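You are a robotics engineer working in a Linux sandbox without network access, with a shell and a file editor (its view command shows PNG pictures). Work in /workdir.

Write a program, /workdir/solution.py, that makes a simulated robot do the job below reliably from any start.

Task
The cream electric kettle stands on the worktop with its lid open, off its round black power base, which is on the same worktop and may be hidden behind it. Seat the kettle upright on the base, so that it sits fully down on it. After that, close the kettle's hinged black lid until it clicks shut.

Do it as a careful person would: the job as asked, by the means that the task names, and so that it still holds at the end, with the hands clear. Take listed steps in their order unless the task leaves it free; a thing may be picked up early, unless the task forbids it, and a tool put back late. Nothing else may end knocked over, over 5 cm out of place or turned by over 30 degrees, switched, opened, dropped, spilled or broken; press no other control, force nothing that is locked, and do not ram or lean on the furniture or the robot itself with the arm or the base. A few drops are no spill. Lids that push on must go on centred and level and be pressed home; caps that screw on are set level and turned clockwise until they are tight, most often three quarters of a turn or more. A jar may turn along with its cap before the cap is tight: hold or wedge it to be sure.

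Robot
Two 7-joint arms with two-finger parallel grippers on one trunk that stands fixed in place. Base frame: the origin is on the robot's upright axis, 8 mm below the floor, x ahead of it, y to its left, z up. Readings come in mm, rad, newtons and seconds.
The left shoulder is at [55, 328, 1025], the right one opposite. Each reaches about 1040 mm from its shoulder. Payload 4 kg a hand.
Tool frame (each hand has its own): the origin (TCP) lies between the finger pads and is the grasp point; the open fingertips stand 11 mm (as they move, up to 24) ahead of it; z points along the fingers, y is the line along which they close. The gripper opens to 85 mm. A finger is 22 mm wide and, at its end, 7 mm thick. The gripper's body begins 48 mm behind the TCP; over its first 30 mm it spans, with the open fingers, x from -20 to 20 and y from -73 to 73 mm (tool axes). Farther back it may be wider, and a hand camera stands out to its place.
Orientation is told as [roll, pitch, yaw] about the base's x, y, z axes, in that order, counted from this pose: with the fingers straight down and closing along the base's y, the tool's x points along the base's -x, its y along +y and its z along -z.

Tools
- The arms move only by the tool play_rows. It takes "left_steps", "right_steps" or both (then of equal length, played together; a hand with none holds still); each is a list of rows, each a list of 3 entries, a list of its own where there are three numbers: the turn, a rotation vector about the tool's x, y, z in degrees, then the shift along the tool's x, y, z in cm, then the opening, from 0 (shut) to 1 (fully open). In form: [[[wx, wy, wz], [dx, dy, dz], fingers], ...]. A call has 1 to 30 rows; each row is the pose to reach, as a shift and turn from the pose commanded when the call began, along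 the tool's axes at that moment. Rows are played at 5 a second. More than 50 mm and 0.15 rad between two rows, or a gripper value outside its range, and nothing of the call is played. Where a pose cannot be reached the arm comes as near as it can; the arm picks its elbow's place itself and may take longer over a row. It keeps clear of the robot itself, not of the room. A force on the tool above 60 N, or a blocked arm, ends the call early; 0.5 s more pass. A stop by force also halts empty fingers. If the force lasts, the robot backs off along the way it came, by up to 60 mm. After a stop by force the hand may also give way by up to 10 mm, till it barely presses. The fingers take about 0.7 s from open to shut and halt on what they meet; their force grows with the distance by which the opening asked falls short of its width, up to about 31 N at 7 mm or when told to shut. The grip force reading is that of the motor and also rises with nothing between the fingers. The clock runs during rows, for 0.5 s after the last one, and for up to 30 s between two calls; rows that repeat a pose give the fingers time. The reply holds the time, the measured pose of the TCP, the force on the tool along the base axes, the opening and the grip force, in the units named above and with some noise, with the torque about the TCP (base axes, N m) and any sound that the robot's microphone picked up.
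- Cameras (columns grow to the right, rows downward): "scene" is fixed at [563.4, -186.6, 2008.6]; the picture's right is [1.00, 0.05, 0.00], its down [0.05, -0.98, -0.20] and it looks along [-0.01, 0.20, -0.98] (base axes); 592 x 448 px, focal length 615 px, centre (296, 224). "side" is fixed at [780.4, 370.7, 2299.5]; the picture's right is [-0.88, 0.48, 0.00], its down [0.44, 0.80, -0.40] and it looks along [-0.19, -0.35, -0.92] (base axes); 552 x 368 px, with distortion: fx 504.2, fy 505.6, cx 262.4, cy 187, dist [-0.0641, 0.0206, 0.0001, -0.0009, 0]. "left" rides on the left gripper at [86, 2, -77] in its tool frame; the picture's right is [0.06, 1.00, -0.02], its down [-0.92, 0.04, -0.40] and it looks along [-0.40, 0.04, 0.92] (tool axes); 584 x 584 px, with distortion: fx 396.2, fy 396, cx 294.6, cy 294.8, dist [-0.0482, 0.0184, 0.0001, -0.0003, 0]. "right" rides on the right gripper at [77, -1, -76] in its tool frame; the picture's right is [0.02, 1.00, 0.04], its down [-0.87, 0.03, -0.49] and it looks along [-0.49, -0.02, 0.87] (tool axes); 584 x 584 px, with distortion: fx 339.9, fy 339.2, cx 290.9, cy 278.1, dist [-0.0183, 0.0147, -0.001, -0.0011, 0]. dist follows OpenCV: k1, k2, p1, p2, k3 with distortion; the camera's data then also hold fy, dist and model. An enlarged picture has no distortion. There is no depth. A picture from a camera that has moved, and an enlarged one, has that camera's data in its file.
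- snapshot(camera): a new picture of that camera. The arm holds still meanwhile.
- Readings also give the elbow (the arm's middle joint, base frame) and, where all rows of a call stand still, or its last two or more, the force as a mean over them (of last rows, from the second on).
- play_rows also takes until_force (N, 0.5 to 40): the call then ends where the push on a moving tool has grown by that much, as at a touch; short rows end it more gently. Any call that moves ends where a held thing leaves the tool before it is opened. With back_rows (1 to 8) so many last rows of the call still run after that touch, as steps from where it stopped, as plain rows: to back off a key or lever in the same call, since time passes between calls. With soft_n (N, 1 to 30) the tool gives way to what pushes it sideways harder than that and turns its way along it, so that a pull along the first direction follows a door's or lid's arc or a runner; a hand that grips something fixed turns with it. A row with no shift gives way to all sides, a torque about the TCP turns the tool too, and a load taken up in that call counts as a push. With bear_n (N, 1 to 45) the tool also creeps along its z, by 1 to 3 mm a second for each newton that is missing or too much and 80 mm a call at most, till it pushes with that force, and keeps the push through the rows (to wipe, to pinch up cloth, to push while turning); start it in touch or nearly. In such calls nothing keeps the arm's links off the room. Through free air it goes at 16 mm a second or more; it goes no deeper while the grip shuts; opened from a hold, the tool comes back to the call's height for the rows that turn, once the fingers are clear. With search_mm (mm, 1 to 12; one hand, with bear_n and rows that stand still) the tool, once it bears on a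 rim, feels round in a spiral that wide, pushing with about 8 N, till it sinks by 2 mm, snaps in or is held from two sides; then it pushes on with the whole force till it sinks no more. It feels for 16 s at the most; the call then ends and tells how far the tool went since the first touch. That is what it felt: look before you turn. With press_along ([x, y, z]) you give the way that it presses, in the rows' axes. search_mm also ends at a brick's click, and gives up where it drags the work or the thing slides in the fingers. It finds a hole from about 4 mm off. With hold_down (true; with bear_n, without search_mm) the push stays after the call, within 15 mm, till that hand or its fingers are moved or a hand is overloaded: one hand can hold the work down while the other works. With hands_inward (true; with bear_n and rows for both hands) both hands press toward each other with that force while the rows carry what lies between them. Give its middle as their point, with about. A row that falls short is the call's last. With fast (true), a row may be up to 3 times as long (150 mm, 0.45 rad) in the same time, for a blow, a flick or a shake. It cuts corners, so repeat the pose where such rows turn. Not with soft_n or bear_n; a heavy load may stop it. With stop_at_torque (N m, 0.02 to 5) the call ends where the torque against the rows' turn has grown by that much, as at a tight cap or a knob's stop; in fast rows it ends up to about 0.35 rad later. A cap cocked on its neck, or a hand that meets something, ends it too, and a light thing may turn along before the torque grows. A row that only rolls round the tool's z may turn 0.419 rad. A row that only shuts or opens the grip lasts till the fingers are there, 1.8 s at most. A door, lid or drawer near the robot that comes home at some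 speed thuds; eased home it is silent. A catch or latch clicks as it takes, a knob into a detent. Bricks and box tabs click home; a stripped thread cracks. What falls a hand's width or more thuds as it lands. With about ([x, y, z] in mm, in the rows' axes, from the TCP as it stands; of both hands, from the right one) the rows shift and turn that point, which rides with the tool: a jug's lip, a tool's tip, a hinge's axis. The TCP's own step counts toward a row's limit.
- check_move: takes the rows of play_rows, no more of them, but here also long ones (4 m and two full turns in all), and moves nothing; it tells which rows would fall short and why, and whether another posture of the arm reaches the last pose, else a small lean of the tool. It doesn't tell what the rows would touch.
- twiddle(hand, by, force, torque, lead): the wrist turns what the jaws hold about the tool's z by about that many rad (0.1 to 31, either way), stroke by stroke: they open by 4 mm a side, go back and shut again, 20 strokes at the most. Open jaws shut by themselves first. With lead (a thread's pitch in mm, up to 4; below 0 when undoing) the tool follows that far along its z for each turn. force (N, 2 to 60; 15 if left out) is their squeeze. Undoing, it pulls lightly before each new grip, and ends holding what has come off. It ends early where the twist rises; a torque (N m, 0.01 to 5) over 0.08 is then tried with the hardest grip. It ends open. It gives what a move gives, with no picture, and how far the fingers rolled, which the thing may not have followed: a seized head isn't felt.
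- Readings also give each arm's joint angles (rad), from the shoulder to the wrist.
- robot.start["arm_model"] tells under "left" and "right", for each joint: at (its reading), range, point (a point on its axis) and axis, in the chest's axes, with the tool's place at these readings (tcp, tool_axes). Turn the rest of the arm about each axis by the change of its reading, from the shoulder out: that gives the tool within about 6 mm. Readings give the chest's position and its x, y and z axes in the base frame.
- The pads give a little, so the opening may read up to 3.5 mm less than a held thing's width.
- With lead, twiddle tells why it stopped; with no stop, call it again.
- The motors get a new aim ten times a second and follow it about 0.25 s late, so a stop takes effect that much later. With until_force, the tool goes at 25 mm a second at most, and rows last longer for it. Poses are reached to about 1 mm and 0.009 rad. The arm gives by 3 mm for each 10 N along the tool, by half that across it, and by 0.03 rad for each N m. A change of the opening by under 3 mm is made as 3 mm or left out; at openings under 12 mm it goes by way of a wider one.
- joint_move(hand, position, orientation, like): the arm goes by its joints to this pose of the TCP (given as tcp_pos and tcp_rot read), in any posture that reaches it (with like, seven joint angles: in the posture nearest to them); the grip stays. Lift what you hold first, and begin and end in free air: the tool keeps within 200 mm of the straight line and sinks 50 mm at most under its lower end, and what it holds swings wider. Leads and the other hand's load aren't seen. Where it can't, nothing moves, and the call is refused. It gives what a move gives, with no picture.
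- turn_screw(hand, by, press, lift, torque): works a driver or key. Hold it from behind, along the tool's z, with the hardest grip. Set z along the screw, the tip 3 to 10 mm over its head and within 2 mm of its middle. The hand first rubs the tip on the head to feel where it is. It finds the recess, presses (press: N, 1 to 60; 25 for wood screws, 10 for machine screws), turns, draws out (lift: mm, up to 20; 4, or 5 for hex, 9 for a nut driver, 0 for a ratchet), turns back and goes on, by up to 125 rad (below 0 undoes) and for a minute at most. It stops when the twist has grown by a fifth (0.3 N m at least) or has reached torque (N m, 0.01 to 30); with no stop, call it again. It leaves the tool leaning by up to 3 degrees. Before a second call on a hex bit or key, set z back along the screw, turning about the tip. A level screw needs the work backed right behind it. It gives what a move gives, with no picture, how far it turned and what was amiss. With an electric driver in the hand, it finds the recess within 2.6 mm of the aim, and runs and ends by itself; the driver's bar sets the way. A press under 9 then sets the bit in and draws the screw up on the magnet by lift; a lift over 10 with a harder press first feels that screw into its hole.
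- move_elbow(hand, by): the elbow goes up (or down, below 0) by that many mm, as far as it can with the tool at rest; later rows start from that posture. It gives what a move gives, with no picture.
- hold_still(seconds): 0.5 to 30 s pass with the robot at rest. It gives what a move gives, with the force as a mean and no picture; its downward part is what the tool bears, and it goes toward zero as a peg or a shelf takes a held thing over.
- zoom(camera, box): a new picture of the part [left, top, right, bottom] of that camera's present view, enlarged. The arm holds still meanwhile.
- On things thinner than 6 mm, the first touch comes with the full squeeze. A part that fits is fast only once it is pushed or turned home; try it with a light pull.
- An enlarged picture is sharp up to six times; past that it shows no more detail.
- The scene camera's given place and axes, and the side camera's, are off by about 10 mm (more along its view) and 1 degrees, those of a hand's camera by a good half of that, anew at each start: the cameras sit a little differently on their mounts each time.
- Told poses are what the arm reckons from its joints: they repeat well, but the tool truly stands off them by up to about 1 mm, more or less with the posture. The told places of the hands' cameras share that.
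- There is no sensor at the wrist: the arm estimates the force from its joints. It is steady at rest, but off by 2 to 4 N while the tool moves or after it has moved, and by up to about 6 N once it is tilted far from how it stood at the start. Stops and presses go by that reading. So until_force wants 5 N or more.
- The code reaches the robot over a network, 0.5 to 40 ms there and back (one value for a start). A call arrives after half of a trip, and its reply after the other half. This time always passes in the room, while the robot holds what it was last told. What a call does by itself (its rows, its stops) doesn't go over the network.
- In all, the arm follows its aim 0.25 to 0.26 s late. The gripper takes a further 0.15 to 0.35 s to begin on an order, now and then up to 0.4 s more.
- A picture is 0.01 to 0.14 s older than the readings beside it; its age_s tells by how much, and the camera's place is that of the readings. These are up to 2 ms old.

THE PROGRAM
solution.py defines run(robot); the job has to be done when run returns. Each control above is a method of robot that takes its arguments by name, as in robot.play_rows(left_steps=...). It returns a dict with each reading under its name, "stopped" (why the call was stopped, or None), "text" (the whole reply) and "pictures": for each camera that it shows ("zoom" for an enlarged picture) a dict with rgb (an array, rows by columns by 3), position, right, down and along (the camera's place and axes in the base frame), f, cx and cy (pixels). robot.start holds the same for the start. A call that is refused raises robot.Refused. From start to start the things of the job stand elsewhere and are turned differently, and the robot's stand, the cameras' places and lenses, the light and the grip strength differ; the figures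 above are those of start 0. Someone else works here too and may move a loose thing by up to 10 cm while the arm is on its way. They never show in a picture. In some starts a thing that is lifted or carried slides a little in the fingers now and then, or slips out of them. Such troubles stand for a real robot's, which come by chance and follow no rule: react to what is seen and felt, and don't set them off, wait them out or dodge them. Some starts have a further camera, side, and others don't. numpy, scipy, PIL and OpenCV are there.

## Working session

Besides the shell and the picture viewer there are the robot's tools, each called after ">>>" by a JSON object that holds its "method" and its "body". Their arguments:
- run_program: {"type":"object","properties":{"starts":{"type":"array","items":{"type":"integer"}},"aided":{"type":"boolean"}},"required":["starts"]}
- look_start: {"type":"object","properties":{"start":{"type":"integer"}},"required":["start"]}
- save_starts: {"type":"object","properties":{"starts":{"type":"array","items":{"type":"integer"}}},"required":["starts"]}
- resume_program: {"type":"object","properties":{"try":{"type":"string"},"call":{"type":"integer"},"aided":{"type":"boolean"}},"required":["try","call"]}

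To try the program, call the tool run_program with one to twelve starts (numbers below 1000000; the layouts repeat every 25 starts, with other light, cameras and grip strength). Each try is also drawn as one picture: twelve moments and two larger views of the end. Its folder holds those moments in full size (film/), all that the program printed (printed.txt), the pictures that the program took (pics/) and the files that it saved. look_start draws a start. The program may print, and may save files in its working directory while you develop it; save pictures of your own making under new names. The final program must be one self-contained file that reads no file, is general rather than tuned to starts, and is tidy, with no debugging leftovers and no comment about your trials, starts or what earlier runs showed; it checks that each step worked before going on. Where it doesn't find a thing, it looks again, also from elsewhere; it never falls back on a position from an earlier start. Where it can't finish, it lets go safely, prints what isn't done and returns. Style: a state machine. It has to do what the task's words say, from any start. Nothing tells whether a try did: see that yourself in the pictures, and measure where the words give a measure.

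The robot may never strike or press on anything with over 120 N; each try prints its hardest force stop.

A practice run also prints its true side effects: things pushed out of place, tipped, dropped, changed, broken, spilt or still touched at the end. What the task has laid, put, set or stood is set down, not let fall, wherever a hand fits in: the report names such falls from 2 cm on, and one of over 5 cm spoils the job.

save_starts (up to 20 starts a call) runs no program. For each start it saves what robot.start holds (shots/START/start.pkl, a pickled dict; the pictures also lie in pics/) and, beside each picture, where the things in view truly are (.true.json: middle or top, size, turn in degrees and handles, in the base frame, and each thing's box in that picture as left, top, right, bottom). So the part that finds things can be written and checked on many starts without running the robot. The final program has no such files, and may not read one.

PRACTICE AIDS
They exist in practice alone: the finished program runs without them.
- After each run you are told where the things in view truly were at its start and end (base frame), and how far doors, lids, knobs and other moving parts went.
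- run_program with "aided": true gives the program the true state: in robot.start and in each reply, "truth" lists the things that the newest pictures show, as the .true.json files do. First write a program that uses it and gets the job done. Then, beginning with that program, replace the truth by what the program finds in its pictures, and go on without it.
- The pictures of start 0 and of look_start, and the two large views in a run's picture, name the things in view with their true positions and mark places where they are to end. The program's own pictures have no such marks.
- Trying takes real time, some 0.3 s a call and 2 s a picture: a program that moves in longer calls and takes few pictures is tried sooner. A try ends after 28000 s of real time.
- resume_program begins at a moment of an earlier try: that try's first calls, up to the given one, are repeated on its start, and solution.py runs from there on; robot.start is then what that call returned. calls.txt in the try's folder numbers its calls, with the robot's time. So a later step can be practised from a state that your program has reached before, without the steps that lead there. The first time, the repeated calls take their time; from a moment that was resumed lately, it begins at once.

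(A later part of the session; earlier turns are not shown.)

```bash
cd /workdir && cat mk.sh lg.sh && wc -l src/* solution.py && cat src/a_head.py src/b_shape.py src/c_arm.py
```

```text
#!/bin/bash
# mk.sh [trace|crutch]
cd /workdir; cat src/a_head.py src/b_shape.py src/c_arm.py src/d_sight.py src/e_plan.py src/f_job.py > solution.py
[ "$1" = trace ] && cat dev/trace.py >> solution.py
[ "$1" = crutch ] && sed 's/^CRUTCH=False/CRUTCH=True/' dev/trace.py >> solution.py
python3 -c "import ast;ast.parse(open('solution.py').read())"; wc -l solution.py
#!/bin/bash
# compact log: lg.sh RUN [from] [to]
sed -n "/^${2:-APPROACH}/,/^${3:-FINISH}/p" /workdir/runs/$1/printed.txt | sed -E 's/ +/ /g; s/\[\(.*\)\] [0-9.]+s//; s/play //; s/\[ /[/g; s/ \]/]/g; s/stopped in row ([0-9]+) \([a-z ]+\): (.{30}).*/STOP\1 \2/; s/: \[\[.*//' | grep -v '^CARRY$' | cut -c1-${W:-170}
    76 src/a_head.py
   103 src/b_shape.py
   169 src/c_arm.py
   311 src/d_sight.py
   196 src/e_plan.py
   296 src/f_job.py
  1209 solution.py
  2360 total
"""Seat the electric kettle on its power base, then click its lid shut.

The kettle and the base are found by fitting their outlines to the pictures of
all cameras.  The kettle is carried by the top bar of its handle with one finger
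through the loop, which holds it level.  Lengths are in mm, angles in degrees
(joint angles in rad), places in the robot's base frame.
"""
import itertools
from collections import namedtuple

import cv2
import numpy as np
from scipy.linalg import block_diag
from scipy.ndimage import gaussian_filter1d, map_coordinates, maximum_filter
from scipy.spatial import ConvexHull
from scipy.spatial.transform import Rotation

UP = np.array([0.0, 0.0, 1.0])


class Setback(Exception):
    """A step did not work out."""


# ---------------------------------------------------------------- geometry

def unit(v):
    return v / np.maximum(np.linalg.norm(v, axis=-1, keepdims=True), 1e-9)


def wrap(angle):
    return (angle + 180.0) % 360.0 - 180.0


def frame(place=(0, 0, 0), yaw=0.0, pitch=0.0, roll=0.0):
    """A 4 x 4 pose."""
    pose = np.eye(4)
    pose[:3, :3] = Rotation.from_euler("ZYX", [yaw, pitch, roll], degrees=True).as_matrix()
    pose[:3, 3] = place
    return pose


def angles(pose):
    """Yaw, pitch and roll of a pose."""
    return Rotation.from_matrix(pose[:3, :3]).as_euler("ZYX", degrees=True)


def apply(pose, points):
    return np.asarray(points, float) @ pose[:3, :3].T + pose[:3, 3]


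def shifted(pose, by):
    return frame(by) @ pose


def between(a, b, share):
    turn = angles(a) + share * wrap(angles(b) - angles(a))
    return frame(a[:3, 3] + share * (b[:3, 3] - a[:3, 3]), *turn)


def apart(a, b):
    """Distance and angle between two poses."""
    turn = Rotation.from_matrix(a[:3, :3].T @ b[:3, :3]).magnitude()
    return np.linalg.norm(a[:3, 3] - b[:3, 3]), np.degrees(turn)


def steps(a, b, length, angle):
    """How many steps of at most that length and angle lead from a to b."""
    distance, turn = apart(a, b)
    return max(1, int(np.ceil(max(distance / length, turn / angle))))


def lean(pose):
    return np.degrees(np.arccos(np.clip(pose[2, 2], -1.0, 1.0)))


# ------------------------------------------------------------------ shapes

# The kettle's frame has its origin in the middle of the foot and x toward the handle.
# The lid's frame has its origin in the hinge.  Profiles list (radius, height).
BASE_PROFILE = [(89.7, 1.5), (90, 22.5)]
FOOT_PROFILE = [(77.8, 2), (77.8, 15)]
BODY_PROFILE = [(78.5, 16.5), (77.3, 40), (73, 90), (68, 140), (59.5, 195.8)]
MOUTH_PROFILE = [(58.5, 195.5), (58.5, 196.3)]
LID_PROFILE = [(53.2, -6), (59, -1.2), (57.8, 2.2), (45.7, 5.7), (20, 9)]
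KNOB_PROFILE = [(11.2, 19.5), (11.2, 25.5), (8.5, 27.5)]
HANDLE_LINE = [(60, 177.5, 11.5), (84.5, 180, 11.8), (102.5, 179.7, 11.8), (115, 171, 11.8), (121.2, 158, 11.6),
               (124, 115, 11.1), (126.4, 71, 10.6), (122, 56.7, 10.6), (111, 46.5, 10.7),
               (72.5, 35.8, 11)]  # x, z, half thickness
HANDLE_WIDTH = 22.2
HINGE = (61.6, 0.0, 199.0)
LID_MIDDLE, LID_FRONT, KNOB_MIDDLE = -61.3, -102.3, -75.0
SWITCH_BEARING, SWITCH_BOX = -60.0, [(96.7, 125.6), (-12.4, 12.4), (21, 24)]
SPOUT = [(-88, 9, 201), (-88, 9, 194), (-34, 51, 198), (-34, 51, 190), (-65, 12, 160)]

TOP_BAR = np.array([87.0, 0.0, 179.5])
LID_OPEN, LID_RESTING = 82.0, 3.0
SEAT_HEIGHT, RIM_HEIGHT = 16.2, 24.0

BASE, KETTLE, LID = range(3)
DARK, VAGUE, PALE = -1, 0, 1

Layout = namedtuple("Layout", "base kettle lid")  # the base's place, the kettle's pose, the lid's angle


def frames(layout):
    """The poses of base, kettle and lid."""
    return np.array([frame(layout.base), layout.kettle, layout.kettle @ frame(HINGE, pitch=layout.lid)])


def lathe(profile, x=0.0, sides=48):
    turn = np.linspace(0, 2 * np.pi, sides, endpoint=False)
    return np.vstack([np.column_stack([x + r * np.cos(turn), r * np.sin(turn), np.full(sides, z)])
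                      for r, z in profile])


def handle_pieces():
    line = np.array([(x, 0, z) for x, z, _ in HANDLE_LINE], float)
    along = unit(np.diff(line, axis=0))
    across = np.cross(unit(np.vstack([along[:1], along]) + np.vstack([along, along[-1:]])), (0, 1, 0))
    circle = lathe([(1, 0)], sides=16)
    rings = [middle + circle[:, :1] * half * out + circle * (0, HANDLE_WIDTH / 2, 0)
             for middle, out, (_, _, half) in zip(line, across, HANDLE_LINE)]
    return [np.vstack(pair) for pair in zip(rings, rings[1:])]


class Shapes:
    """Base, kettle and lid as convex pieces, each with an owner and a shade."""

    def __init__(self):
        switch = apply(frame(yaw=SWITCH_BEARING), list(itertools.product(*SWITCH_BOX)))
        pieces = [(BASE, DARK, lathe(BASE_PROFILE)),
                  (KETTLE, DARK, lathe(FOOT_PROFILE)),
                  (KETTLE, PALE, lathe(BODY_PROFILE)),
                  (KETTLE, PALE, lathe(MOUTH_PROFILE)),
                  (KETTLE, VAGUE, np.vstack([SPOUT, np.multiply(SPOUT, (1, -1, 1))])),
                  (KETTLE, DARK, switch),
                  *[(KETTLE, DARK, piece) for piece in handle_pieces()],
                  (LID, DARK, np.maximum(lathe(LID_PROFILE, LID_MIDDLE), (LID_FRONT, -np.inf, -np.inf))),
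                  (LID, DARK, lathe(KNOB_PROFILE, KNOB_MIDDLE, 16))]
        owners, shades, corners = zip(*pieces)
        faces = [np.unique(ConvexHull(points).equations.round(4), axis=0) for points in corners]
        self.owner, self.shade = np.array(owners), np.array(shades)
        self.corners, self.faces = np.vstack(corners), faces
        self.piece = np.repeat(np.arange(len(pieces)), [len(points) for points in corners])

    def placed(self, layout):
        """All corners in the base frame."""
        corners = np.empty_like(self.corners)
        for owner, pose in enumerate(frames(layout)):
            own = self.owner[self.piece] == owner
            corners[own] = apply(pose, self.corners[own])
        return corners

    def first_hit(self, layout, owners, eye, rays):
        """For each ray, the piece that it meets first and how far along; infinity where none."""
        poses = frames(layout)
        hits = np.full((len(self.faces), len(rays)), np.inf)
        for piece in np.flatnonzero(np.isin(self.owner, owners)):
            pose, faces = poses[self.owner[piece]], self.faces[piece]
            normals = faces[:, :3] @ pose[:3, :3].T
            slope = normals @ rays.T + 1e-12
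            along = -(normals @ (eye - pose[:3, 3]) + faces[:, 3])[:, None] / slope
            enter = np.where(slope < 0, along, 0.0).max(axis=0)
            leave = np.where(slope > 0, along, np.inf).min(axis=0)
            hits[piece] = np.where(enter < leave, enter, np.inf)
        return hits.argmin(axis=0), hits.min(axis=0)


def kettle_balls(layout):
    """Balls (x, y, z, radius) that fill the kettle."""
    body = np.array([(0, 0, 40, 82), (0, 0, 80, 76), (0, 0, 120, 72), (0, 0, 160, 72), (-72, 0, 188, 26)]
                    + [(x, 0, z, 18) for x, z, _ in HANDLE_LINE], float)
    lid = np.array([(x, y, 4, 22) for x in (-28, -61, -94) for y in (-40, 0, 40)] + [(KNOB_MIDDLE, 0, 20, 14)])
    for balls, pose in zip((body, lid), frames(layout)[KETTLE:]):
        balls[:, :3] = apply(pose, balls[:, :3])
    return np.vstack([body, lid])


# -------------------------------------------------------------------- arms

# Hand poses have x along the fingers, y across the jaws and z toward the camera.
TOOL_AXES = np.array([[0.0, 0.0, 1.0], [0.0, -1.0, 0.0], [1.0, 0.0, 0.0]])
TOOL_AT_ZERO = np.diag([-1.0, 1.0, -1.0])
FULL_OPENING = 85.0
HAND_BALLS = np.array([
    (-70, 0, 0, 26), (-105, 0, 0, 42), (-155, 0, 0, 48), (-205, 0, 0, 48), (-255, 0, 0, 50),
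    (-309, 0, 0, 58), (-120, 0, -50, 26), (-165, 22, 58, 30), (-165, -22, 58, 30),
    (-85, 0, 86, 28)], float)
WEIGHTS = np.array([19.4, 19.6, 11.7, 9.3])  # N, lumped at elbow, wrist, TCP and kettle


def ball_joint(turn, sign):
    """A rotation as three turns about z, y and z; the middle one has the given sign."""
    return (np.arctan2(sign * turn[1, 2], sign * turn[0, 2]), sign * np.arccos(np.clip(turn[2, 2], -1.0, 1.0)),
            np.arctan2(sign * turn[2, 1], -sign * turn[2, 0]))


class Arm:
    """One arm: its kinematics, its bulk and its moves."""

    def __init__(self, robot, side):
        self.robot, self.side = robot, side
        self.sign = 1.0 if side == "left" else -1.0
        model = robot.start["arm_model"][side]
        chest = frame(robot.start["chest position"])
        chest[:3, :3] = np.transpose(robot.start["chest axes"])
        self.at = np.array(model["at"])
        self.range = np.array(model["range"])
        self.points = apply(chest, model["point"])
        self.axes = unit(np.array(model["axis"]) @ chest[:3, :3].T)
        self.hand = frame(apply(chest, model["tcp"]))
        self.hand[:3, :3] = chest[:3, :3] @ np.transpose(model["tool_axes"]) @ TOOL_AXES
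        self.shoulder, elbow, wrist = self.points[[1, 3, 5]]
        self.upper = np.linalg.norm(elbow - self.shoulder)
        self.fore = np.linalg.norm(wrist - elbow)
        self.hand_length = np.linalg.norm(self.hand[:3, 3] - wrist)
        self.reply = robot.start
        self.opening = min(self.width, FULL_OPENING)
        self.aim = self.pose

    @property
    def pose(self):
        pose = frame(self.reply[self.side + "_tcp_pos"])
        turn = Rotation.from_euler("xyz", self.reply[self.side + "_tcp_rot"]).as_matrix()
        pose[:3, :3] = turn @ TOOL_AT_ZERO @ TOOL_AXES
        return pose

    @property
    def joints(self):
        return np.array(self.reply[self.side + "_joint angles"])

    @property
    def width(self):
        return self.reply[self.side + "_grip_width"]

    @property
    def clicked(self):
        return "click" in str(self.reply.get("heard"))

    def forward(self, joints):
        """The hand's pose, and the joints' places and axes, at these angles."""
        chain, places, axes = np.eye(4), [], []
        turns = Rotation.from_rotvec(self.axes * (joints - self.at)[:, None]).as_matrix()
        for point, axis, turn in zip(self.points, self.axes, turns):
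            places.append(apply(chain, point))
            axes.append(chain[:3, :3] @ axis)
            link = np.eye(4)
            link[:3, :3], link[:3, 3] = turn, point - turn @ point
            chain = chain @ link
        return chain @ self.hand, np.array(places), np.array(axes)

    def spare_reach(self, pose):
        wrist = apply(pose, (-self.hand_length, 0, 0))
        return self.upper + self.fore - np.linalg.norm(wrist - self.shoulder)

    def posture(self, pose, swing=0.0):
        """Joint angles for a hand pose, or None; the elbow is on top, or swung aside by `swing`."""
        wrist = apply(pose, (-self.hand_length, 0, 0)) - self.shoulder
        for _ in range(3):
            span = min(np.linalg.norm(wrist), self.upper + self.fore - 1.0)
            cosine = (span ** 2 - self.upper ** 2 - self.fore ** 2) / (2 * self.upper * self.fore)
            bend = np.arccos(np.clip(cosine, -1.0, 1.0))
            rise = np.arctan2(self.fore * np.sin(bend), self.upper + self.fore * np.cos(bend))
            bearing, stoop = np.arctan2(wrist[1], wrist[0]), np.arctan2(np.hypot(*wrist[:2]), wrist[2]) - rise
            upper = Rotation.from_rotvec(np.radians(swing) * unit(wrist)) * Rotation.from_euler("ZY", [bearing, stoop])
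            joints = np.array([*ball_joint(upper.as_matrix(), np.sign(stoop)), bend, 0.0, 0.0, 0.0])
            joints[[0, 2]] *= np.sign([self.axes[0] @ UP, self.axes[2] @ (self.points[3] - self.shoulder)])
            straight, _, axes = self.forward(joints)
            basis = np.column_stack([np.cross(axes[5], axes[4]), axes[5], axes[4]])
            joints[4:] = ball_joint(basis.T @ pose[:3, :3] @ straight[:3, :3].T @ basis, -1.0)
            joints[6] *= np.sign(axes[6] @ axes[4])
            miss = pose[:3, 3] - self.forward(joints)[0][:3, 3]
            wrist = wrist + miss
        inside = np.all(joints > self.range[:, 0] + 0.1) and np.all(joints < self.range[:, 1] - 0.1)
        return joints if inside and np.linalg.norm(miss) < 3.0 else None

    def shoulder_torque(self, joints, kettle):
        """What the shoulder's motor bears (N m) in this posture, with the kettle at that place."""
        hand, places, axes = self.forward(joints)
        levers = np.array([places[3], places[5], hand[:3, 3], kettle]) - places[1]
        return abs(np.cross(WEIGHTS @ levers, UP) @ axes[1]) / 1000.0

    def balls(self, joints=None):
        """Balls (x, y, z, radius) that fill the fingers, the hand and the arm."""
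        hand, places, _ = self.forward(self.joints if joints is None else joints)
        half = self.width / 2
        finger = np.array([(10, half + 4, 0, 14), (-8, half + 5, 0, 15),
                           (-30, half + 14, 0, 19), (-60, half / 2 + 33, 0, 25)])
        balls = np.vstack([finger, finger * (1, -1, 1, 1), HAND_BALLS])
        balls[:, :3] = apply(hand, balls[:, :3])
        links = np.vstack([np.linspace(places[1], places[3], 7), np.linspace(places[3], places[5], 6)])
        return np.vstack([balls, np.column_stack([links, np.full(len(links), 55.0)])])

    def rows(self, poses):
        """Rows of play_rows that lead through these hand poses."""
        rows = []
        for pose in poses:
            step = np.linalg.inv(self.aim) @ pose
            turn = TOOL_AXES @ Rotation.from_matrix(step[:3, :3]).as_rotvec(degrees=True)
            shift = TOOL_AXES @ step[:3, 3] / 10.0
            rows.append([turn.tolist(), shift.tolist(), self.opening / FULL_OPENING])
        return rows

    def note(self, reply, aim):
        """Take in the reply to a move; tell whether the move ran to its end."""
        self.reply = reply
        done = not reply["stopped"] and "out of reach" not in reply["text"]
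        self.aim = aim if done else self.pose
        return done

    def follow(self, poses, **options):
        for first in range(0, len(poses), 30):
            part = poses[first:first + 30]
            reply = self.robot.play_rows(**{self.side + "_steps": self.rows(part)}, **options)
            if not self.note(reply, part[-1]):
                return False
        return True

    def glide(self, goal, pace=12.0, about=np.eye(4), **options):
        """Move with a soft start and end, so that the frame `about` of the hand goes straight."""
        a, b = self.aim @ about, goal @ about
        count = steps(a, b, pace, pace / 3) + 1
        shares = (1 - np.cos(np.pi * np.arange(1, count + 1) / count)) / 2
        back = np.linalg.inv(about)
        return self.follow([between(a, b, share) @ back for share in shares], **options)

    def grip(self, opening):
        self.opening = opening
        self.follow([self.aim] * 3)

    def hop(self, pose, joints):
        """A short move by the joints, into the given posture."""
        turn = Rotation.from_matrix(pose[:3, :3] @ TOOL_AXES @ TOOL_AT_ZERO).as_euler("xyz")
        reply = self.robot.joint_move(hand=self.side, position=pose[:3, 3].tolist(),
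                                      orientation=turn.tolist(), like=joints.tolist())
        if not self.note(reply, pose):
            raise Setback("the %s arm was stopped on its way" % self.side)

    def swing(self, angle):
        """Swing the elbow to this angle with the hand at rest, unless the wrist would have to flip."""
        goal = self.posture(self.aim, angle)
        change = np.inf if goal is None else np.abs(goal - self.joints).max()
        if change < 2.4:
            for joints in np.linspace(self.joints, goal, 1 + round(change / 0.25))[1:]:
                self.hop(self.aim, joints)
```

```bash
cd /workdir && cat src/d_sight.py
```

```text
# ------------------------------------------------------------------- sight

USUAL_WORKTOP = 908.0
SEARCH_SPACE = [(430, 1090), (-300, 300), (0, 290)]
SEARCH_TILES = [(x, y) for x in (600, 900) for y in (-150, 150)]
TILE = 300.0
BEARINGS = 12
STRONG_EDGE, WEAK_EDGE = 0.16, 0.035  # steps in light at dark pieces and at pale ones
LEAST_POINTS, LEAST_SHARES = 20, np.array([0.45, 0.55, 0.4])  # of an outline that must meet an edge

Fit = namedtuple("Fit", "layout learnt doubt borne_out")
# Points on an outline: the corners that each lies between, its share of the way, its piece,
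# the picture's direction from dark to light, and whether a dark piece lies on one side.
Outline = namedtuple("Outline", "ends share piece normal dark")


def chosen(outline, keep):
    return Outline(*[column[keep] for column in outline])


def spots(outline, corners):
    first, second = corners[outline.ends.T]
    return first + outline.share[:, None] * (second - first)


def nudge(change):
    """The pose that a shift and a rotation vector make."""
    pose = np.eye(4)
    pose[:3, :3], pose[:3, 3] = Rotation.from_rotvec(np.radians(change[3:])).as_matrix(), change[:3]
    return pose


def camera_pose(picture):
    pose = frame(picture["position"])
    axes = np.column_stack([picture["right"], picture["down"], picture["along"]])
    pose[:3, :3] = Rotation.from_matrix(axes).as_matrix()
    return pose


class View:
    """One enlarged picture, and what it says about outlines."""

    def __init__(self, camera, picture, error, robot_balls, middle):
        self.camera, self.told = camera, camera_pose(picture)
        self.pose = self.told @ nudge(error)
        self.focal, self.centre = picture["f"], np.array([picture["cx"], picture["cy"]]) - 0.5
        self.scale = self.focal / np.linalg.norm(middle - self.pose[:3, 3])
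        grey = cv2.GaussianBlur(np.mean(picture["rgb"], axis=2, dtype=np.float32), (0, 0), 0.8)
        self.light = np.sqrt((grey + 4) / np.float32(np.percentile(grey, 85) + 4))
        self.size = np.array(grey.shape[::-1])
        self.clear = self.past(robot_balls)
        self.edges = self.edge_maps()

    def project(self, points):
        local = (points - self.pose[:3, 3]) @ self.pose[:3, :3]
        depth = np.maximum(local[..., 2], 1.0)
        return self.centre + self.focal * local[..., :2] / depth[..., None], depth

    def rays(self, pixels):
        return np.insert((pixels - self.centre) / self.focal, 2, 1.0, axis=-1) @ self.pose[:3, :3].T

    def cells(self, pixels):
        """Rows and columns of pixels; those outside the picture go to its rim."""
        whole = np.clip(np.rint(pixels), 0, self.size - 1).astype(int)
        return whole[..., 1], whole[..., 0]

    def past(self, balls):
        """A mask of the pixels that look past all these balls, less the picture's rim."""
        grid = np.stack(np.meshgrid(*[np.arange(1.5, n, 4) for n in self.size]), axis=-1)
        toward, radius = balls[:, :3] - self.pose[:3, 3], balls[:, 3] + 3
        grazing = np.sum(toward ** 2, axis=1) - radius ** 2
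        hidden = np.any(unit(self.rays(grid)) @ toward[grazing > 0].T > np.sqrt(grazing[grazing > 0]), axis=-1)
        clear = cv2.resize(np.uint8(~hidden), tuple(self.size.tolist()), interpolation=cv2.INTER_NEAREST)
        return np.pad(clear[4:-4, 4:-4], 4)

    def edge_maps(self):
        """How much each pixel speaks for or against a pale or a dark outline near it, by bearing."""
        light = cv2.GaussianBlur(self.light, (0, 0), 1.0)
        slopes = [cv2.Sobel(light, cv2.CV_32F, *order, scale=0.5) for order in ((1, 0), (0, 1))]
        step, bearing = cv2.cartToPolar(*slopes)
        width = 2 * int(np.clip(round(4 * self.scale), 1, 8)) + 1
        disc = cv2.getStructuringElement(cv2.MORPH_ELLIPSE, (width, width))
        near = np.array([cv2.blur(cv2.dilate(step * (np.cos(bearing - turn) > 0.92), disc), (3, 3))
                         for turn in np.arange(BEARINGS, dtype=np.float32) * 2 * np.pi / BEARINGS])
        either = np.maximum(near, np.roll(near, BEARINGS // 2, axis=0))
        return np.array([0.5 * (np.minimum(either / (2 * WEAK_EDGE), 1) - 0.6),
                         np.minimum(near / (2 * STRONG_EDGE), 1) - 0.35])

    def outline(self, shapes, layout, owners, spacing):
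        """Points where these things should show an edge, as far as they do not hide each other."""
        corners = shapes.placed(layout)
        pixels, depth = self.project(corners)
        ends, shares = [np.empty((0, 2), int)], [np.empty(0)]
        for piece in np.flatnonzero(np.isin(shapes.owner, owners) & (shapes.shade != VAGUE)):
            own = np.flatnonzero(shapes.piece == piece)
            if depth[own].min() > 20:
                hull = own[cv2.convexHull(np.float32(pixels[own]), returnPoints=False).ravel()]
                sides = np.column_stack([hull, np.roll(hull, -1)])
                lengths = np.linalg.norm(pixels[sides[:, 1]] - pixels[hull], axis=1) * depth[hull] / self.focal
                run = np.append(0, np.cumsum(lengths))
                marks = np.interp(np.arange(spacing / 2, run[-1] - 0.01, spacing), run, np.arange(len(run)))
                ends.append(sides[marks.astype(int)])
                shares.append(marks % 1)
        ends = np.vstack(ends)
        outward = unit(pixels[ends[:, 1]] - pixels[ends[:, 0]])[:, ::-1] * (1, -1)
        line = Outline(ends, np.concatenate(shares), shapes.piece[ends[:, 0]], outward, None)
        at, far = self.project(spots(line, corners))
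        beside = self.rays(at + outward * (1.5 * self.focal / far)[:, None])
        piece, hit = shapes.first_hit(layout, owners, self.pose[:3, 3], beside)
        inner, outer = shapes.shade[line.piece], np.where(np.isfinite(hit), shapes.shade[piece], PALE)
        line = line._replace(normal=outward * outer[:, None], dark=inner != outer)
        return chosen(line, (hit > far - 2) & (outer != VAGUE) & (np.maximum(inner, outer) == PALE))

    def support(self, line, points):
        """How well the picture bears out an outline, for each set of places of its points."""
        bearing = np.rint(np.arctan2(line.normal[:, 1], line.normal[:, 0]) / (2 * np.pi) * BEARINGS).astype(int)
        rows, columns = self.cells(self.project(points)[0])
        votes = self.edges[line.dark.astype(int), bearing % BEARINGS, rows, columns]
        return np.sum(votes * self.clear[rows, columns], axis=-1)

    def nearest_edges(self, line, points, reach):
        """The pixel of the edge within reach of each point, and whether there is one."""
        at, far = self.project(points)
        across = line.normal * (self.focal / far)[:, None]
        marks = np.arange(-reach - 2, reach + 2.1, 0.5)
        light = 0
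        for aside in (-1.2, 0, 1.2):
            path = (at + aside * across[:, ::-1] * (1, -1))[:, None] + marks[:, None] * across[:, None]
            light = light + map_coordinates(self.light, [path[..., 1], path[..., 0]], order=1, mode="nearest") / 3
        step = gaussian_filter1d(light, 1.2, axis=1, order=1, mode="nearest") * 7
        step = np.where(line.dark[:, None], step / STRONG_EDGE, np.abs(step) / WEAK_EDGE)
        before, here, after = step[:, 3:-5], step[:, 4:-4], step[:, 5:-3]
        peaks = (here >= before) & (here > after) & (here > 0.5)
        worth = peaks * np.minimum(here, 3.0) * (1 - 0.6 * (marks[4:-4] / reach) ** 2)
        best = np.arange(len(at)), worth.argmax(axis=1)
        fine = (after - before)[best] / np.maximum(2 * (2 * here - before - after)[best], 1e-6)
        found = peaks[best]
        return at + (found * (marks[4:-4][best[1]] + 0.5 * fine))[:, None] * across, found


class Sight:
    """Keeps track of kettle, lid and base, and learns each camera's error as it goes."""

    def __init__(self, robot, arms):
        self.robot, self.arms, self.shapes = robot, arms, Shapes()
        self.cameras = dict(robot.start["pictures"])
        self.mounts = {arm.side: (arm, np.linalg.inv(arm.pose) @ camera_pose(self.cameras[arm.side]))
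                       for arm in arms}
        spread = [[3.5] * 3 + [0.4] * 3 if camera in self.mounts else [8, 8, 14] + [0.8] * 3
                  for camera in self.cameras]
        drift = [[0.5] * 3 + [0.05] * 3 if camera in self.mounts else [0.1] * 3 + [0.01] * 3
                 for camera in self.cameras]
        # What is learnt: the worktop's height, then six numbers for each camera.
        self.learnt = np.append(USUAL_WORKTOP, np.zeros(6 * len(self.cameras)))
        self.doubt = np.diag(np.append(25.0, spread) ** 2)
        self.drift = np.diag(np.append(0.1, drift) ** 2)
        self.layout = self.first = None

    def error(self, learnt, camera):
        return learnt[1:].reshape(-1, 6)[list(self.cameras).index(camera)]

    def correct(self, views, learnt):
        for view in views:
            view.pose = view.told @ nudge(self.error(learnt, view.camera))

    def views(self, region):
        """An enlarged picture of these points from each camera that faces them."""
        balls, views = np.vstack([arm.balls() for arm in self.arms]), []
        for camera, picture in self.cameras.items():
            arm, mount = self.mounts.get(camera, (None, None))
            local = apply(np.linalg.inv(arm.pose @ mount if arm else camera_pose(picture)), region)
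            pixels = picture["f"] * local[:, :2] / np.maximum(local[:, 2:], 1.0) + (picture["cx"], picture["cy"])
            low, high = np.clip([pixels.min(axis=0) - 12, pixels.max(axis=0) + 12], 0, picture["rgb"].shape[1::-1])
            if np.all(high - low > 30) and local[:, 2].max() > 0:
                shot = self.robot.zoom(camera=camera, box=[int(edge) for edge in (*low, *high)])
                views.append(View(camera, shot["pictures"]["zoom"], self.error(self.learnt, camera),
                                  balls, region.mean(axis=0)))
        return views

    def sweep(self, views, guesses, owners):
        """Slide each guess over its tile; give the best, its shift, and each view's own further shift."""
        marks = np.arange(-TILE / 2 - 18, TILE / 2 + 19, 8)
        shifts = np.stack(np.meshgrid(marks, marks, 0.0), axis=-1)
        slack = 3 if self.layout is None else 1
        best = (-np.inf,)
        for guess in guesses:
            corners, sheets = self.shapes.placed(guess), []
            for view in views:
                line = view.outline(self.shapes, guess, owners, 14.0)
                sheets.append(view.support(line, spots(line, corners) + shifts))
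            total = sum(maximum_filter(sheet, 2 * slack + 1) + 0.1 * sheet for sheet in sheets)
            if total.max() > best[0]:
                best = total.max(), guess, shifts.reshape(-1, 3)[total.argmax()], sheets
        _, guess, shift, sheets = best
        further = shifts.reshape(-1, 3) - shift
        near = np.abs(further).max(axis=1) <= 8 * slack + 1
        return guess, shift, [further[near][sheet.ravel()[near].argmax()] for sheet in sheets]

    def search(self, views, expected, lid):
        """A rough layout from no knowledge but that the things are in front of the robot."""
        height = self.learnt[0]
        guesses = [Layout(np.zeros(3), frame((x, y, height), yaw), lid)
                   for x, y in SEARCH_TILES for yaw in range(0, 360, 12)]
        layout, shift, kettle_shifts = self.sweep(views, guesses + [expected] * bool(expected), (KETTLE, LID))
        layout = layout._replace(kettle=shifted(layout.kettle, shift))
        guesses = [layout._replace(base=np.array([x, y, height])) for x, y in SEARCH_TILES]
        layout, shift, base_shifts = self.sweep(views, guesses, (BASE,))
        return layout._replace(base=layout.base + shift), np.stack([base_shifts, kettle_shifts, kettle_shifts], 1)

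    def jiggle(self, views, guess):
        """Shift and tilt the kettle to where the pictures bear it out best."""
        choices = np.array(list(itertools.product((0, -1, 1), repeat=6))) * np.repeat([1, 0.5], 3)
        for stride in (10, 7, 7, 4, 4, 2):
            middle = guess.kettle @ frame((30, 0, 140))
            moves = middle @ np.array([nudge(stride * choice) for choice in choices]) @ np.linalg.inv(middle)
            corners, total = self.shapes.placed(guess), 0
            for view in views:
                line = view.outline(self.shapes, guess, (KETTLE, LID), 10.0)
                points = spots(line, corners) @ moves[:, :3, :3].transpose(0, 2, 1) + moves[:, None, :3, 3]
                total = total + view.support(line, points)
            guess = guess._replace(kettle=moves[np.argmax(total)] @ guess.kettle)
        return guess

    def lid_support(self, views, layout):
        corners, total, count = self.shapes.placed(layout), 0, 1
        for view in views:
            line = view.outline(self.shapes, layout, (KETTLE, LID), 6.0)
            line = chosen(line, self.shapes.owner[line.piece] == LID)
            total, count = total + view.support(line, spots(line, corners)), count + len(line.piece)
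        return total / count

    def match(self, view, layout, reach, shifts=np.zeros((3, 3))):
        """The outline points that a view shows, the edge found for each, and whether one was."""
        line = view.outline(self.shapes, layout, (BASE, KETTLE, LID), 4.0)
        points = spots(line, self.shapes.placed(layout)) + shifts[self.shapes.owner[line.piece]]
        shown = view.clear[view.cells(view.project(points)[0])] > 0
        line = chosen(line, shown)
        return (line, *view.nearest_edges(line, points[shown], reach))

    def misses(self, views, matches, layout):
        """How far each outline point lies from its edge."""
        corners, misses = self.shapes.placed(layout), []
        for view, (line, edge, _) in zip(views, matches):
            at, far = view.project(spots(line, corners))
            misses.append(np.sum((at - edge) * line.normal, axis=1) * far / view.focal)
        return np.concatenate(misses)

    def fit(self, views, guess, standing, shifts=None):
        """Fit the things, the worktop's height and the cameras' errors to the edges."""
        def unpack(state):
            self.correct(views, state[9:])
            kettle = guess.kettle @ nudge(state[2:8])
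            if standing:
                kettle = frame((*kettle[:2, 3], state[9]), angles(kettle)[0])
            return Layout(np.append(guess.base[:2] + state[:2], state[9]), kettle, guess.lid + state[8])

        state = prior = np.append(np.zeros(9), self.learnt)
        firmness = np.linalg.inv(block_diag(np.diag([20.0 ** 2] * 8 + [4.0 ** 2]), self.doubt + self.drift))
        shifts = np.zeros((len(views), 3, 3)) if shifts is None else shifts
        for reach in (12, 8, 5, 4, 3, 3):
            layout = unpack(state)
            matches = [self.match(view, layout, reach, shift) for view, shift in zip(views, shifts)]
            shifts = np.zeros_like(shifts)
            trust = np.concatenate([found * np.where(line.dark, 0.4, 0.05) for line, _, found in matches])
            miss = self.misses(views, matches, layout)
            slopes = np.array([(self.misses(views, matches, unpack(state + change)) - miss) / 0.01
                               for change in 0.01 * np.eye(len(state))])
            weight = trust
            for _ in range(6):
                normal = (slopes * weight) @ slopes.T + firmness
                change = np.linalg.solve(normal, firmness @ (prior - state) - (slopes * weight) @ miss)
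                weight = trust / (1 + ((miss + change @ slopes) / (0.25 * reach)) ** 2)
            state = state + change
        layout = unpack(state)
        close = (trust > 0) & (np.abs(self.misses(views, matches, layout)) < 1.5)
        owner = np.concatenate([np.where(line.dark, self.shapes.owner[line.piece], -1) for line, _, _ in matches])
        counts = np.array([(close[owner == thing].sum(), np.sum(owner == thing)) for thing in (BASE, KETTLE, LID)])
        borne_out = counts[:, 0] >= np.maximum(LEAST_POINTS, LEAST_SHARES * counts[:, 1])
        return Fit(layout, state[9:], np.linalg.inv(normal)[9:, 9:], borne_out)

    def settle(self, views, guess, standing, shifts=None):
        """Refine a guess, and keep it if the pictures bear out every thing."""
        # The dark mouth looks much like a lid that is down, so the upright lid is tried first.
        fit = self.fit(views, guess._replace(lid=LID_OPEN), standing, shifts)
        if not fit.borne_out[LID]:
            lid = max(np.arange(LID_RESTING, LID_OPEN + 6, 6),
                      key=lambda angle: self.lid_support(views, fit.layout._replace(lid=angle)))
            fit = self.fit(views, guess._replace(lid=lid), standing, shifts)
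        if fit.borne_out.all():
            self.layout, self.learnt, self.doubt = fit[:3]
            self.first = self.first or fit.layout
        return fit.borne_out.all()

    def look(self, expected, standing):
        """Find the things where they are expected or else anywhere; tell whether they were found."""
        if expected:
            corners = self.shapes.placed(expected._replace(lid=LID_OPEN))
            views = self.views(np.vstack([corners + shift for shift in 25 * np.vstack([np.eye(3), -np.eye(3)])]))
            if views and self.settle(views, self.jiggle(views, expected), standing):
                return True
        views = self.views(np.array(list(itertools.product(*SEARCH_SPACE))) + self.learnt[0] * UP)
        for lid in (LID_OPEN, LID_RESTING) if views else ():
            guess, shifts = self.search(views, expected, lid)
            if self.layout:
                guess, shifts = self.jiggle(views, guess), None
            if self.settle(views, guess, standing, shifts):
                return True
            self.correct(views, self.learnt)
        return False
```

```bash
cd /workdir && cat src/e_plan.py
```

```text
# ---------------------------------------------------------------- planning

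STANDOFF = 100.0
CARRY_LIFT, TURN_LIFT = RIM_HEIGHT + 13.0, 15.0
RUN_IN = 90.0
SHOULDER_STRENGTH = 36.3  # N m
# Poses of the left hand (place, yaw, pitch, roll) that overlook the worktop; it waits in the first.
LOOKOUTS = [((430, 270, 1290), -42, 20, 0), ((430, 320, 1220), -60, 24, 70),
            ((400, 210, 1260), -22, 27, -70), ((470, 210, 1400), -38, 35, 0)]

# The kettle's weight would cock the jaws on the bar, so they are shut already cocked by as much.
COCKED = frame(TOP_BAR, pitch=11) @ frame(-TOP_BAR)

# A way to move the kettle: the hand's pose in its frame, where it ends, and the elbow's swing there.
Move = namedtuple("Move", "worth arm grip goal swing onto_base")


def lookout(arm, number=0):
    place, yaw, pitch, roll = LOOKOUTS[number]
    return frame(np.multiply(place, (1, arm.sign, 1)), yaw * arm.sign, pitch, roll * arm.sign)


def hook(offset):
    """The hand on the handle's top bar, in the kettle's frame, jaws closing vertically.

    At offset 0 the fingers would point along the bar; the camera is on the outer side.
    """
    bar = TOP_BAR + (0.3 * max(0.0, abs(offset) - 90), 0, 0)
    return frame(bar, 180 + offset, 0, -90 * np.sign(offset)) @ frame((-5, 0, 0))


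def entry(kettle, move):
    """The hand's pose in the handle before it is cocked."""
    return kettle @ np.linalg.inv(COCKED) @ move.grip


def gate(move):
    """Where the kettle has ended its turn and the elbow swings aside; the goal, if it need not."""
    toward = unit((move.goal[:3, 3] - move.arm.shoulder) * (1, 1, 0))
    return shifted(move.goal, -RUN_IN * toward) if move.swing else move.goal


def backed(pose, by):
    return pose @ frame((-by, 0, 0))


def upright(pose, height):
    return frame((*pose[:2, 3], height), angles(pose)[0])


class Planner:
    """Chooses grips and ways that the arms can manage without meeting anything."""

    def __init__(self, arms, sight):
        self.arms, self.sight = arms, sight
        self.waiting = {arm: arm.balls(arm.posture(lookout(arm))) for arm in arms}

    def solids(self):
        """Boxes to keep out of: all but the lane in which kettle and base were found."""
        far, top = np.inf, self.sight.learnt[0]
        if self.sight.layout is None:
            return [((520, -far, -far), (far, far, top + 360))]
        kettle, base = self.sight.first.kettle[:3, 3], self.sight.first.base
        back = max(base[0] + 100, self.sight.layout.base[0] + 100, kettle[0] + 350)
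        return [((420, -far, -far), (far, far, top + 40)),
                ((590, -far, -far), (far, min(kettle[1] - 185, base[1] - 150), top + 360)),
                ((base[0] - 20, base[1] + 150, -far), (far, far, top + 190)),
                ((back, -far, -far), (far, far, far))]

    def room(self, arm, joints, with_kettle=True):
        """The least gap from an arm in this posture to the solids, the waiting other arm and the kettle."""
        balls = arm.balls(joints)
        others = [waiting for other, waiting in self.waiting.items() if other is not arm]
        if with_kettle and self.sight.layout:
            others.append(kettle_balls(self.sight.layout))
        others = np.vstack(others)
        gaps = [np.linalg.norm(balls[:, :3] - np.clip(balls[:, :3], low, high), axis=1)
                for low, high in self.solids()]
        gaps.append(np.min(np.linalg.norm(balls[:, None, :3] - others[:, :3], axis=2) - others[:, 3], axis=1))
        return np.min(gaps - balls[:, 3])

    def ease(self, arm, poses, swing=0.0, with_kettle=False):
        """How easily an arm holds all these poses, up to 40; not above 0 where it cannot."""
        least = min(40.0, *[arm.spare_reach(pose) - 6.0 for pose in poses])
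        for pose in poses:
            joints = arm.posture(pose, swing) if least > 0 else None
            if joints is None:
                return 0.0
            play = np.minimum(joints - arm.range[:, 0], arm.range[:, 1] - joints)[[0, 1, 4, 5, 6]].min()
            least = min(least, 200 * (play - 0.1), 200 * (-joints[5] - 0.1), 2 * self.room(arm, joints, with_kettle))
        return least

    def leg(self, arm, a, b, gap):
        """Hops from a to b that keep that gap, or None."""
        count = steps(a, b, 150, 35)
        hops, before = [], arm.joints if a is arm.aim else arm.posture(a)
        for share in np.arange(1, count + 1) / count:
            pose = between(a, b, share)
            joints = arm.posture(pose)
            if joints is None or any(self.room(arm, q) < gap for q in np.linspace(before, joints, 8)[1:]):
                return None
            hops.append((pose, joints))
            before = joints
        return hops

    def route(self, arm, goal):
        """Hops that take an empty hand to the goal."""
        def near(pose):
            return [[], [backed(pose, 100)], [shifted(pose, 120 * UP)], [shifted(backed(pose, 100), 220 * UP)]]

        joints = arm.posture(goal)
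        if joints is None:
            raise Setback("the %s arm cannot reach its goal" % arm.side)
        gap = min(25.0, self.room(arm, arm.joints) - 3, self.room(arm, joints) - 3)
        ways = [[arm.aim] + out + middle + into + [goal]
                for out, middle, into in itertools.product(near(arm.aim), ([], [lookout(arm)]), near(goal))]
        for way in sorted(ways, key=lambda way: sum(apart(a, b)[0] + 30 for a, b in zip(way, way[1:]))):
            legs = list(itertools.takewhile(bool, (self.leg(arm, a, b, gap) for a, b in zip(way, way[1:]))))
            if len(legs) == len(way) - 1:
                return sum(legs, [])
        raise Setback("the %s arm has no free way" % arm.side)

    def spare_strength(self, move, kettle, swing):
        joints = move.arm.posture(kettle @ move.grip, swing)
        return 0.0 if joints is None else SHOULDER_STRENGTH - move.arm.shoulder_torque(joints, kettle[:3, 3])

    def handling(self, move, kettle):
        """The move, worth no more than taking or leaving the kettle there with its grip is easy."""
        poses = [kettle @ move.grip, entry(kettle, move), backed(entry(kettle, move), STANDOFF)]
        return move._replace(worth=min(move.worth, self.ease(move.arm, poses, move.swing)))

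    def landings(self, hold):
        """Ways for this hold to end on the base; neither handle nor switch may point at the wall."""
        found = []
        for yaw in range(105, 241, 9):
            goal = frame(self.sight.layout.base + SEAT_HEIGHT * UP, yaw)
            # Far out, the shoulder bears the kettle only with the elbow swung aside.
            for swing in (0, 30, -30, 45, -45, 60, -60):
                move = self.handling(hold._replace(goal=goal, swing=swing, onto_base=True), goal)
                strength = 22 * self.spare_strength(move, goal, swing) if move.worth > 0 else 0
                liking = 1 - abs(yaw - 180) / 700 - abs(swing) / 400
                found.append(move._replace(worth=min(move.worth, strength) * liking))
                if strength > 40:
                    break
        return [move for move in found if move.worth > 0]

    def best(self, start, moves):
        """The most worthy of these moves whose whole way from start is free, or None."""
        for move in sorted(moves, key=lambda move: -move.worth):
            way = [between(start, gate(move), share) @ move.grip for share in np.linspace(0, 1, 7)]
            if (move.worth > 0 and self.ease(move.arm, way) > 0 and self.spare_strength(move, gate(move), 0) > 0
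                    and all(self.ease(move.arm, way[-1:], share * move.swing) > 0 for share in (0.5, 0.75, 1))):
                return move
        return None

    def seating(self, start, holds, landings):
        picks = [self.handling(hold, start).worth for hold in holds]
        return self.best(start, [move._replace(worth=min(pick, move.worth) + 0.1 * max(pick, move.worth))
                                 for pick, moves in zip(picks, landings) if pick > 0 for move in moves])

    def next_move(self):
        """Onto the base if that is easy, else a turn on the worktop that makes it so."""
        base, start, _ = self.sight.layout
        holds = [Move(40 - 0.5 * abs(abs(offset) - 76), arm, COCKED @ hook(offset), None, 0, False)
                 for arm in self.arms for offset in (70, -70, 82, -82, 94, -94, 105, -105)]
        landings = [self.landings(hold) for hold in holds]
        options = [self.seating(start, holds, landings)]
        if options[0] is None or options[0].worth < 15:
            free = np.linalg.norm(self.sight.first.kettle[:3, 3] - base) > 215
            place = upright(self.sight.first.kettle if free else start, base[2])[:3, 3]
            picks = [self.handling(hold, start) for hold in holds]
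            for yaw in range(75, 226, 15):
                turned = frame(place, yaw)
                turn = self.best(start, [self.handling(pick, turned)._replace(goal=turned)
                                         for pick in picks if pick.worth > 0])
                after = turn and self.seating(turned, holds, landings)
                if after:
                    options.append(turn._replace(worth=0.5 * min(turn.worth, after.worth) + 0.1 * after.worth))
        if not any(options):
            raise Setback("handle or base is out of reach")
        return max(filter(None, options), key=lambda move: move.worth)

    def stroke(self, strokes):
        """The arm and the stroke, out of these pairs of hand poses, that suit each other best."""
        def worth(option):
            arm, (start, end) = option
            ease = min(self.ease(arm, [start], with_kettle=True), self.ease(arm, [end]), 30.0)
            distance, turn = apart(arm.aim, start)
            return ease / (1 + distance / 2000 + turn / 1000)

        arm, stroke = max(itertools.product(self.arms, strokes), key=worth)
        if worth((arm, stroke)) <= 0:
            raise Setback("the lid is out of reach")
        return arm, stroke
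```

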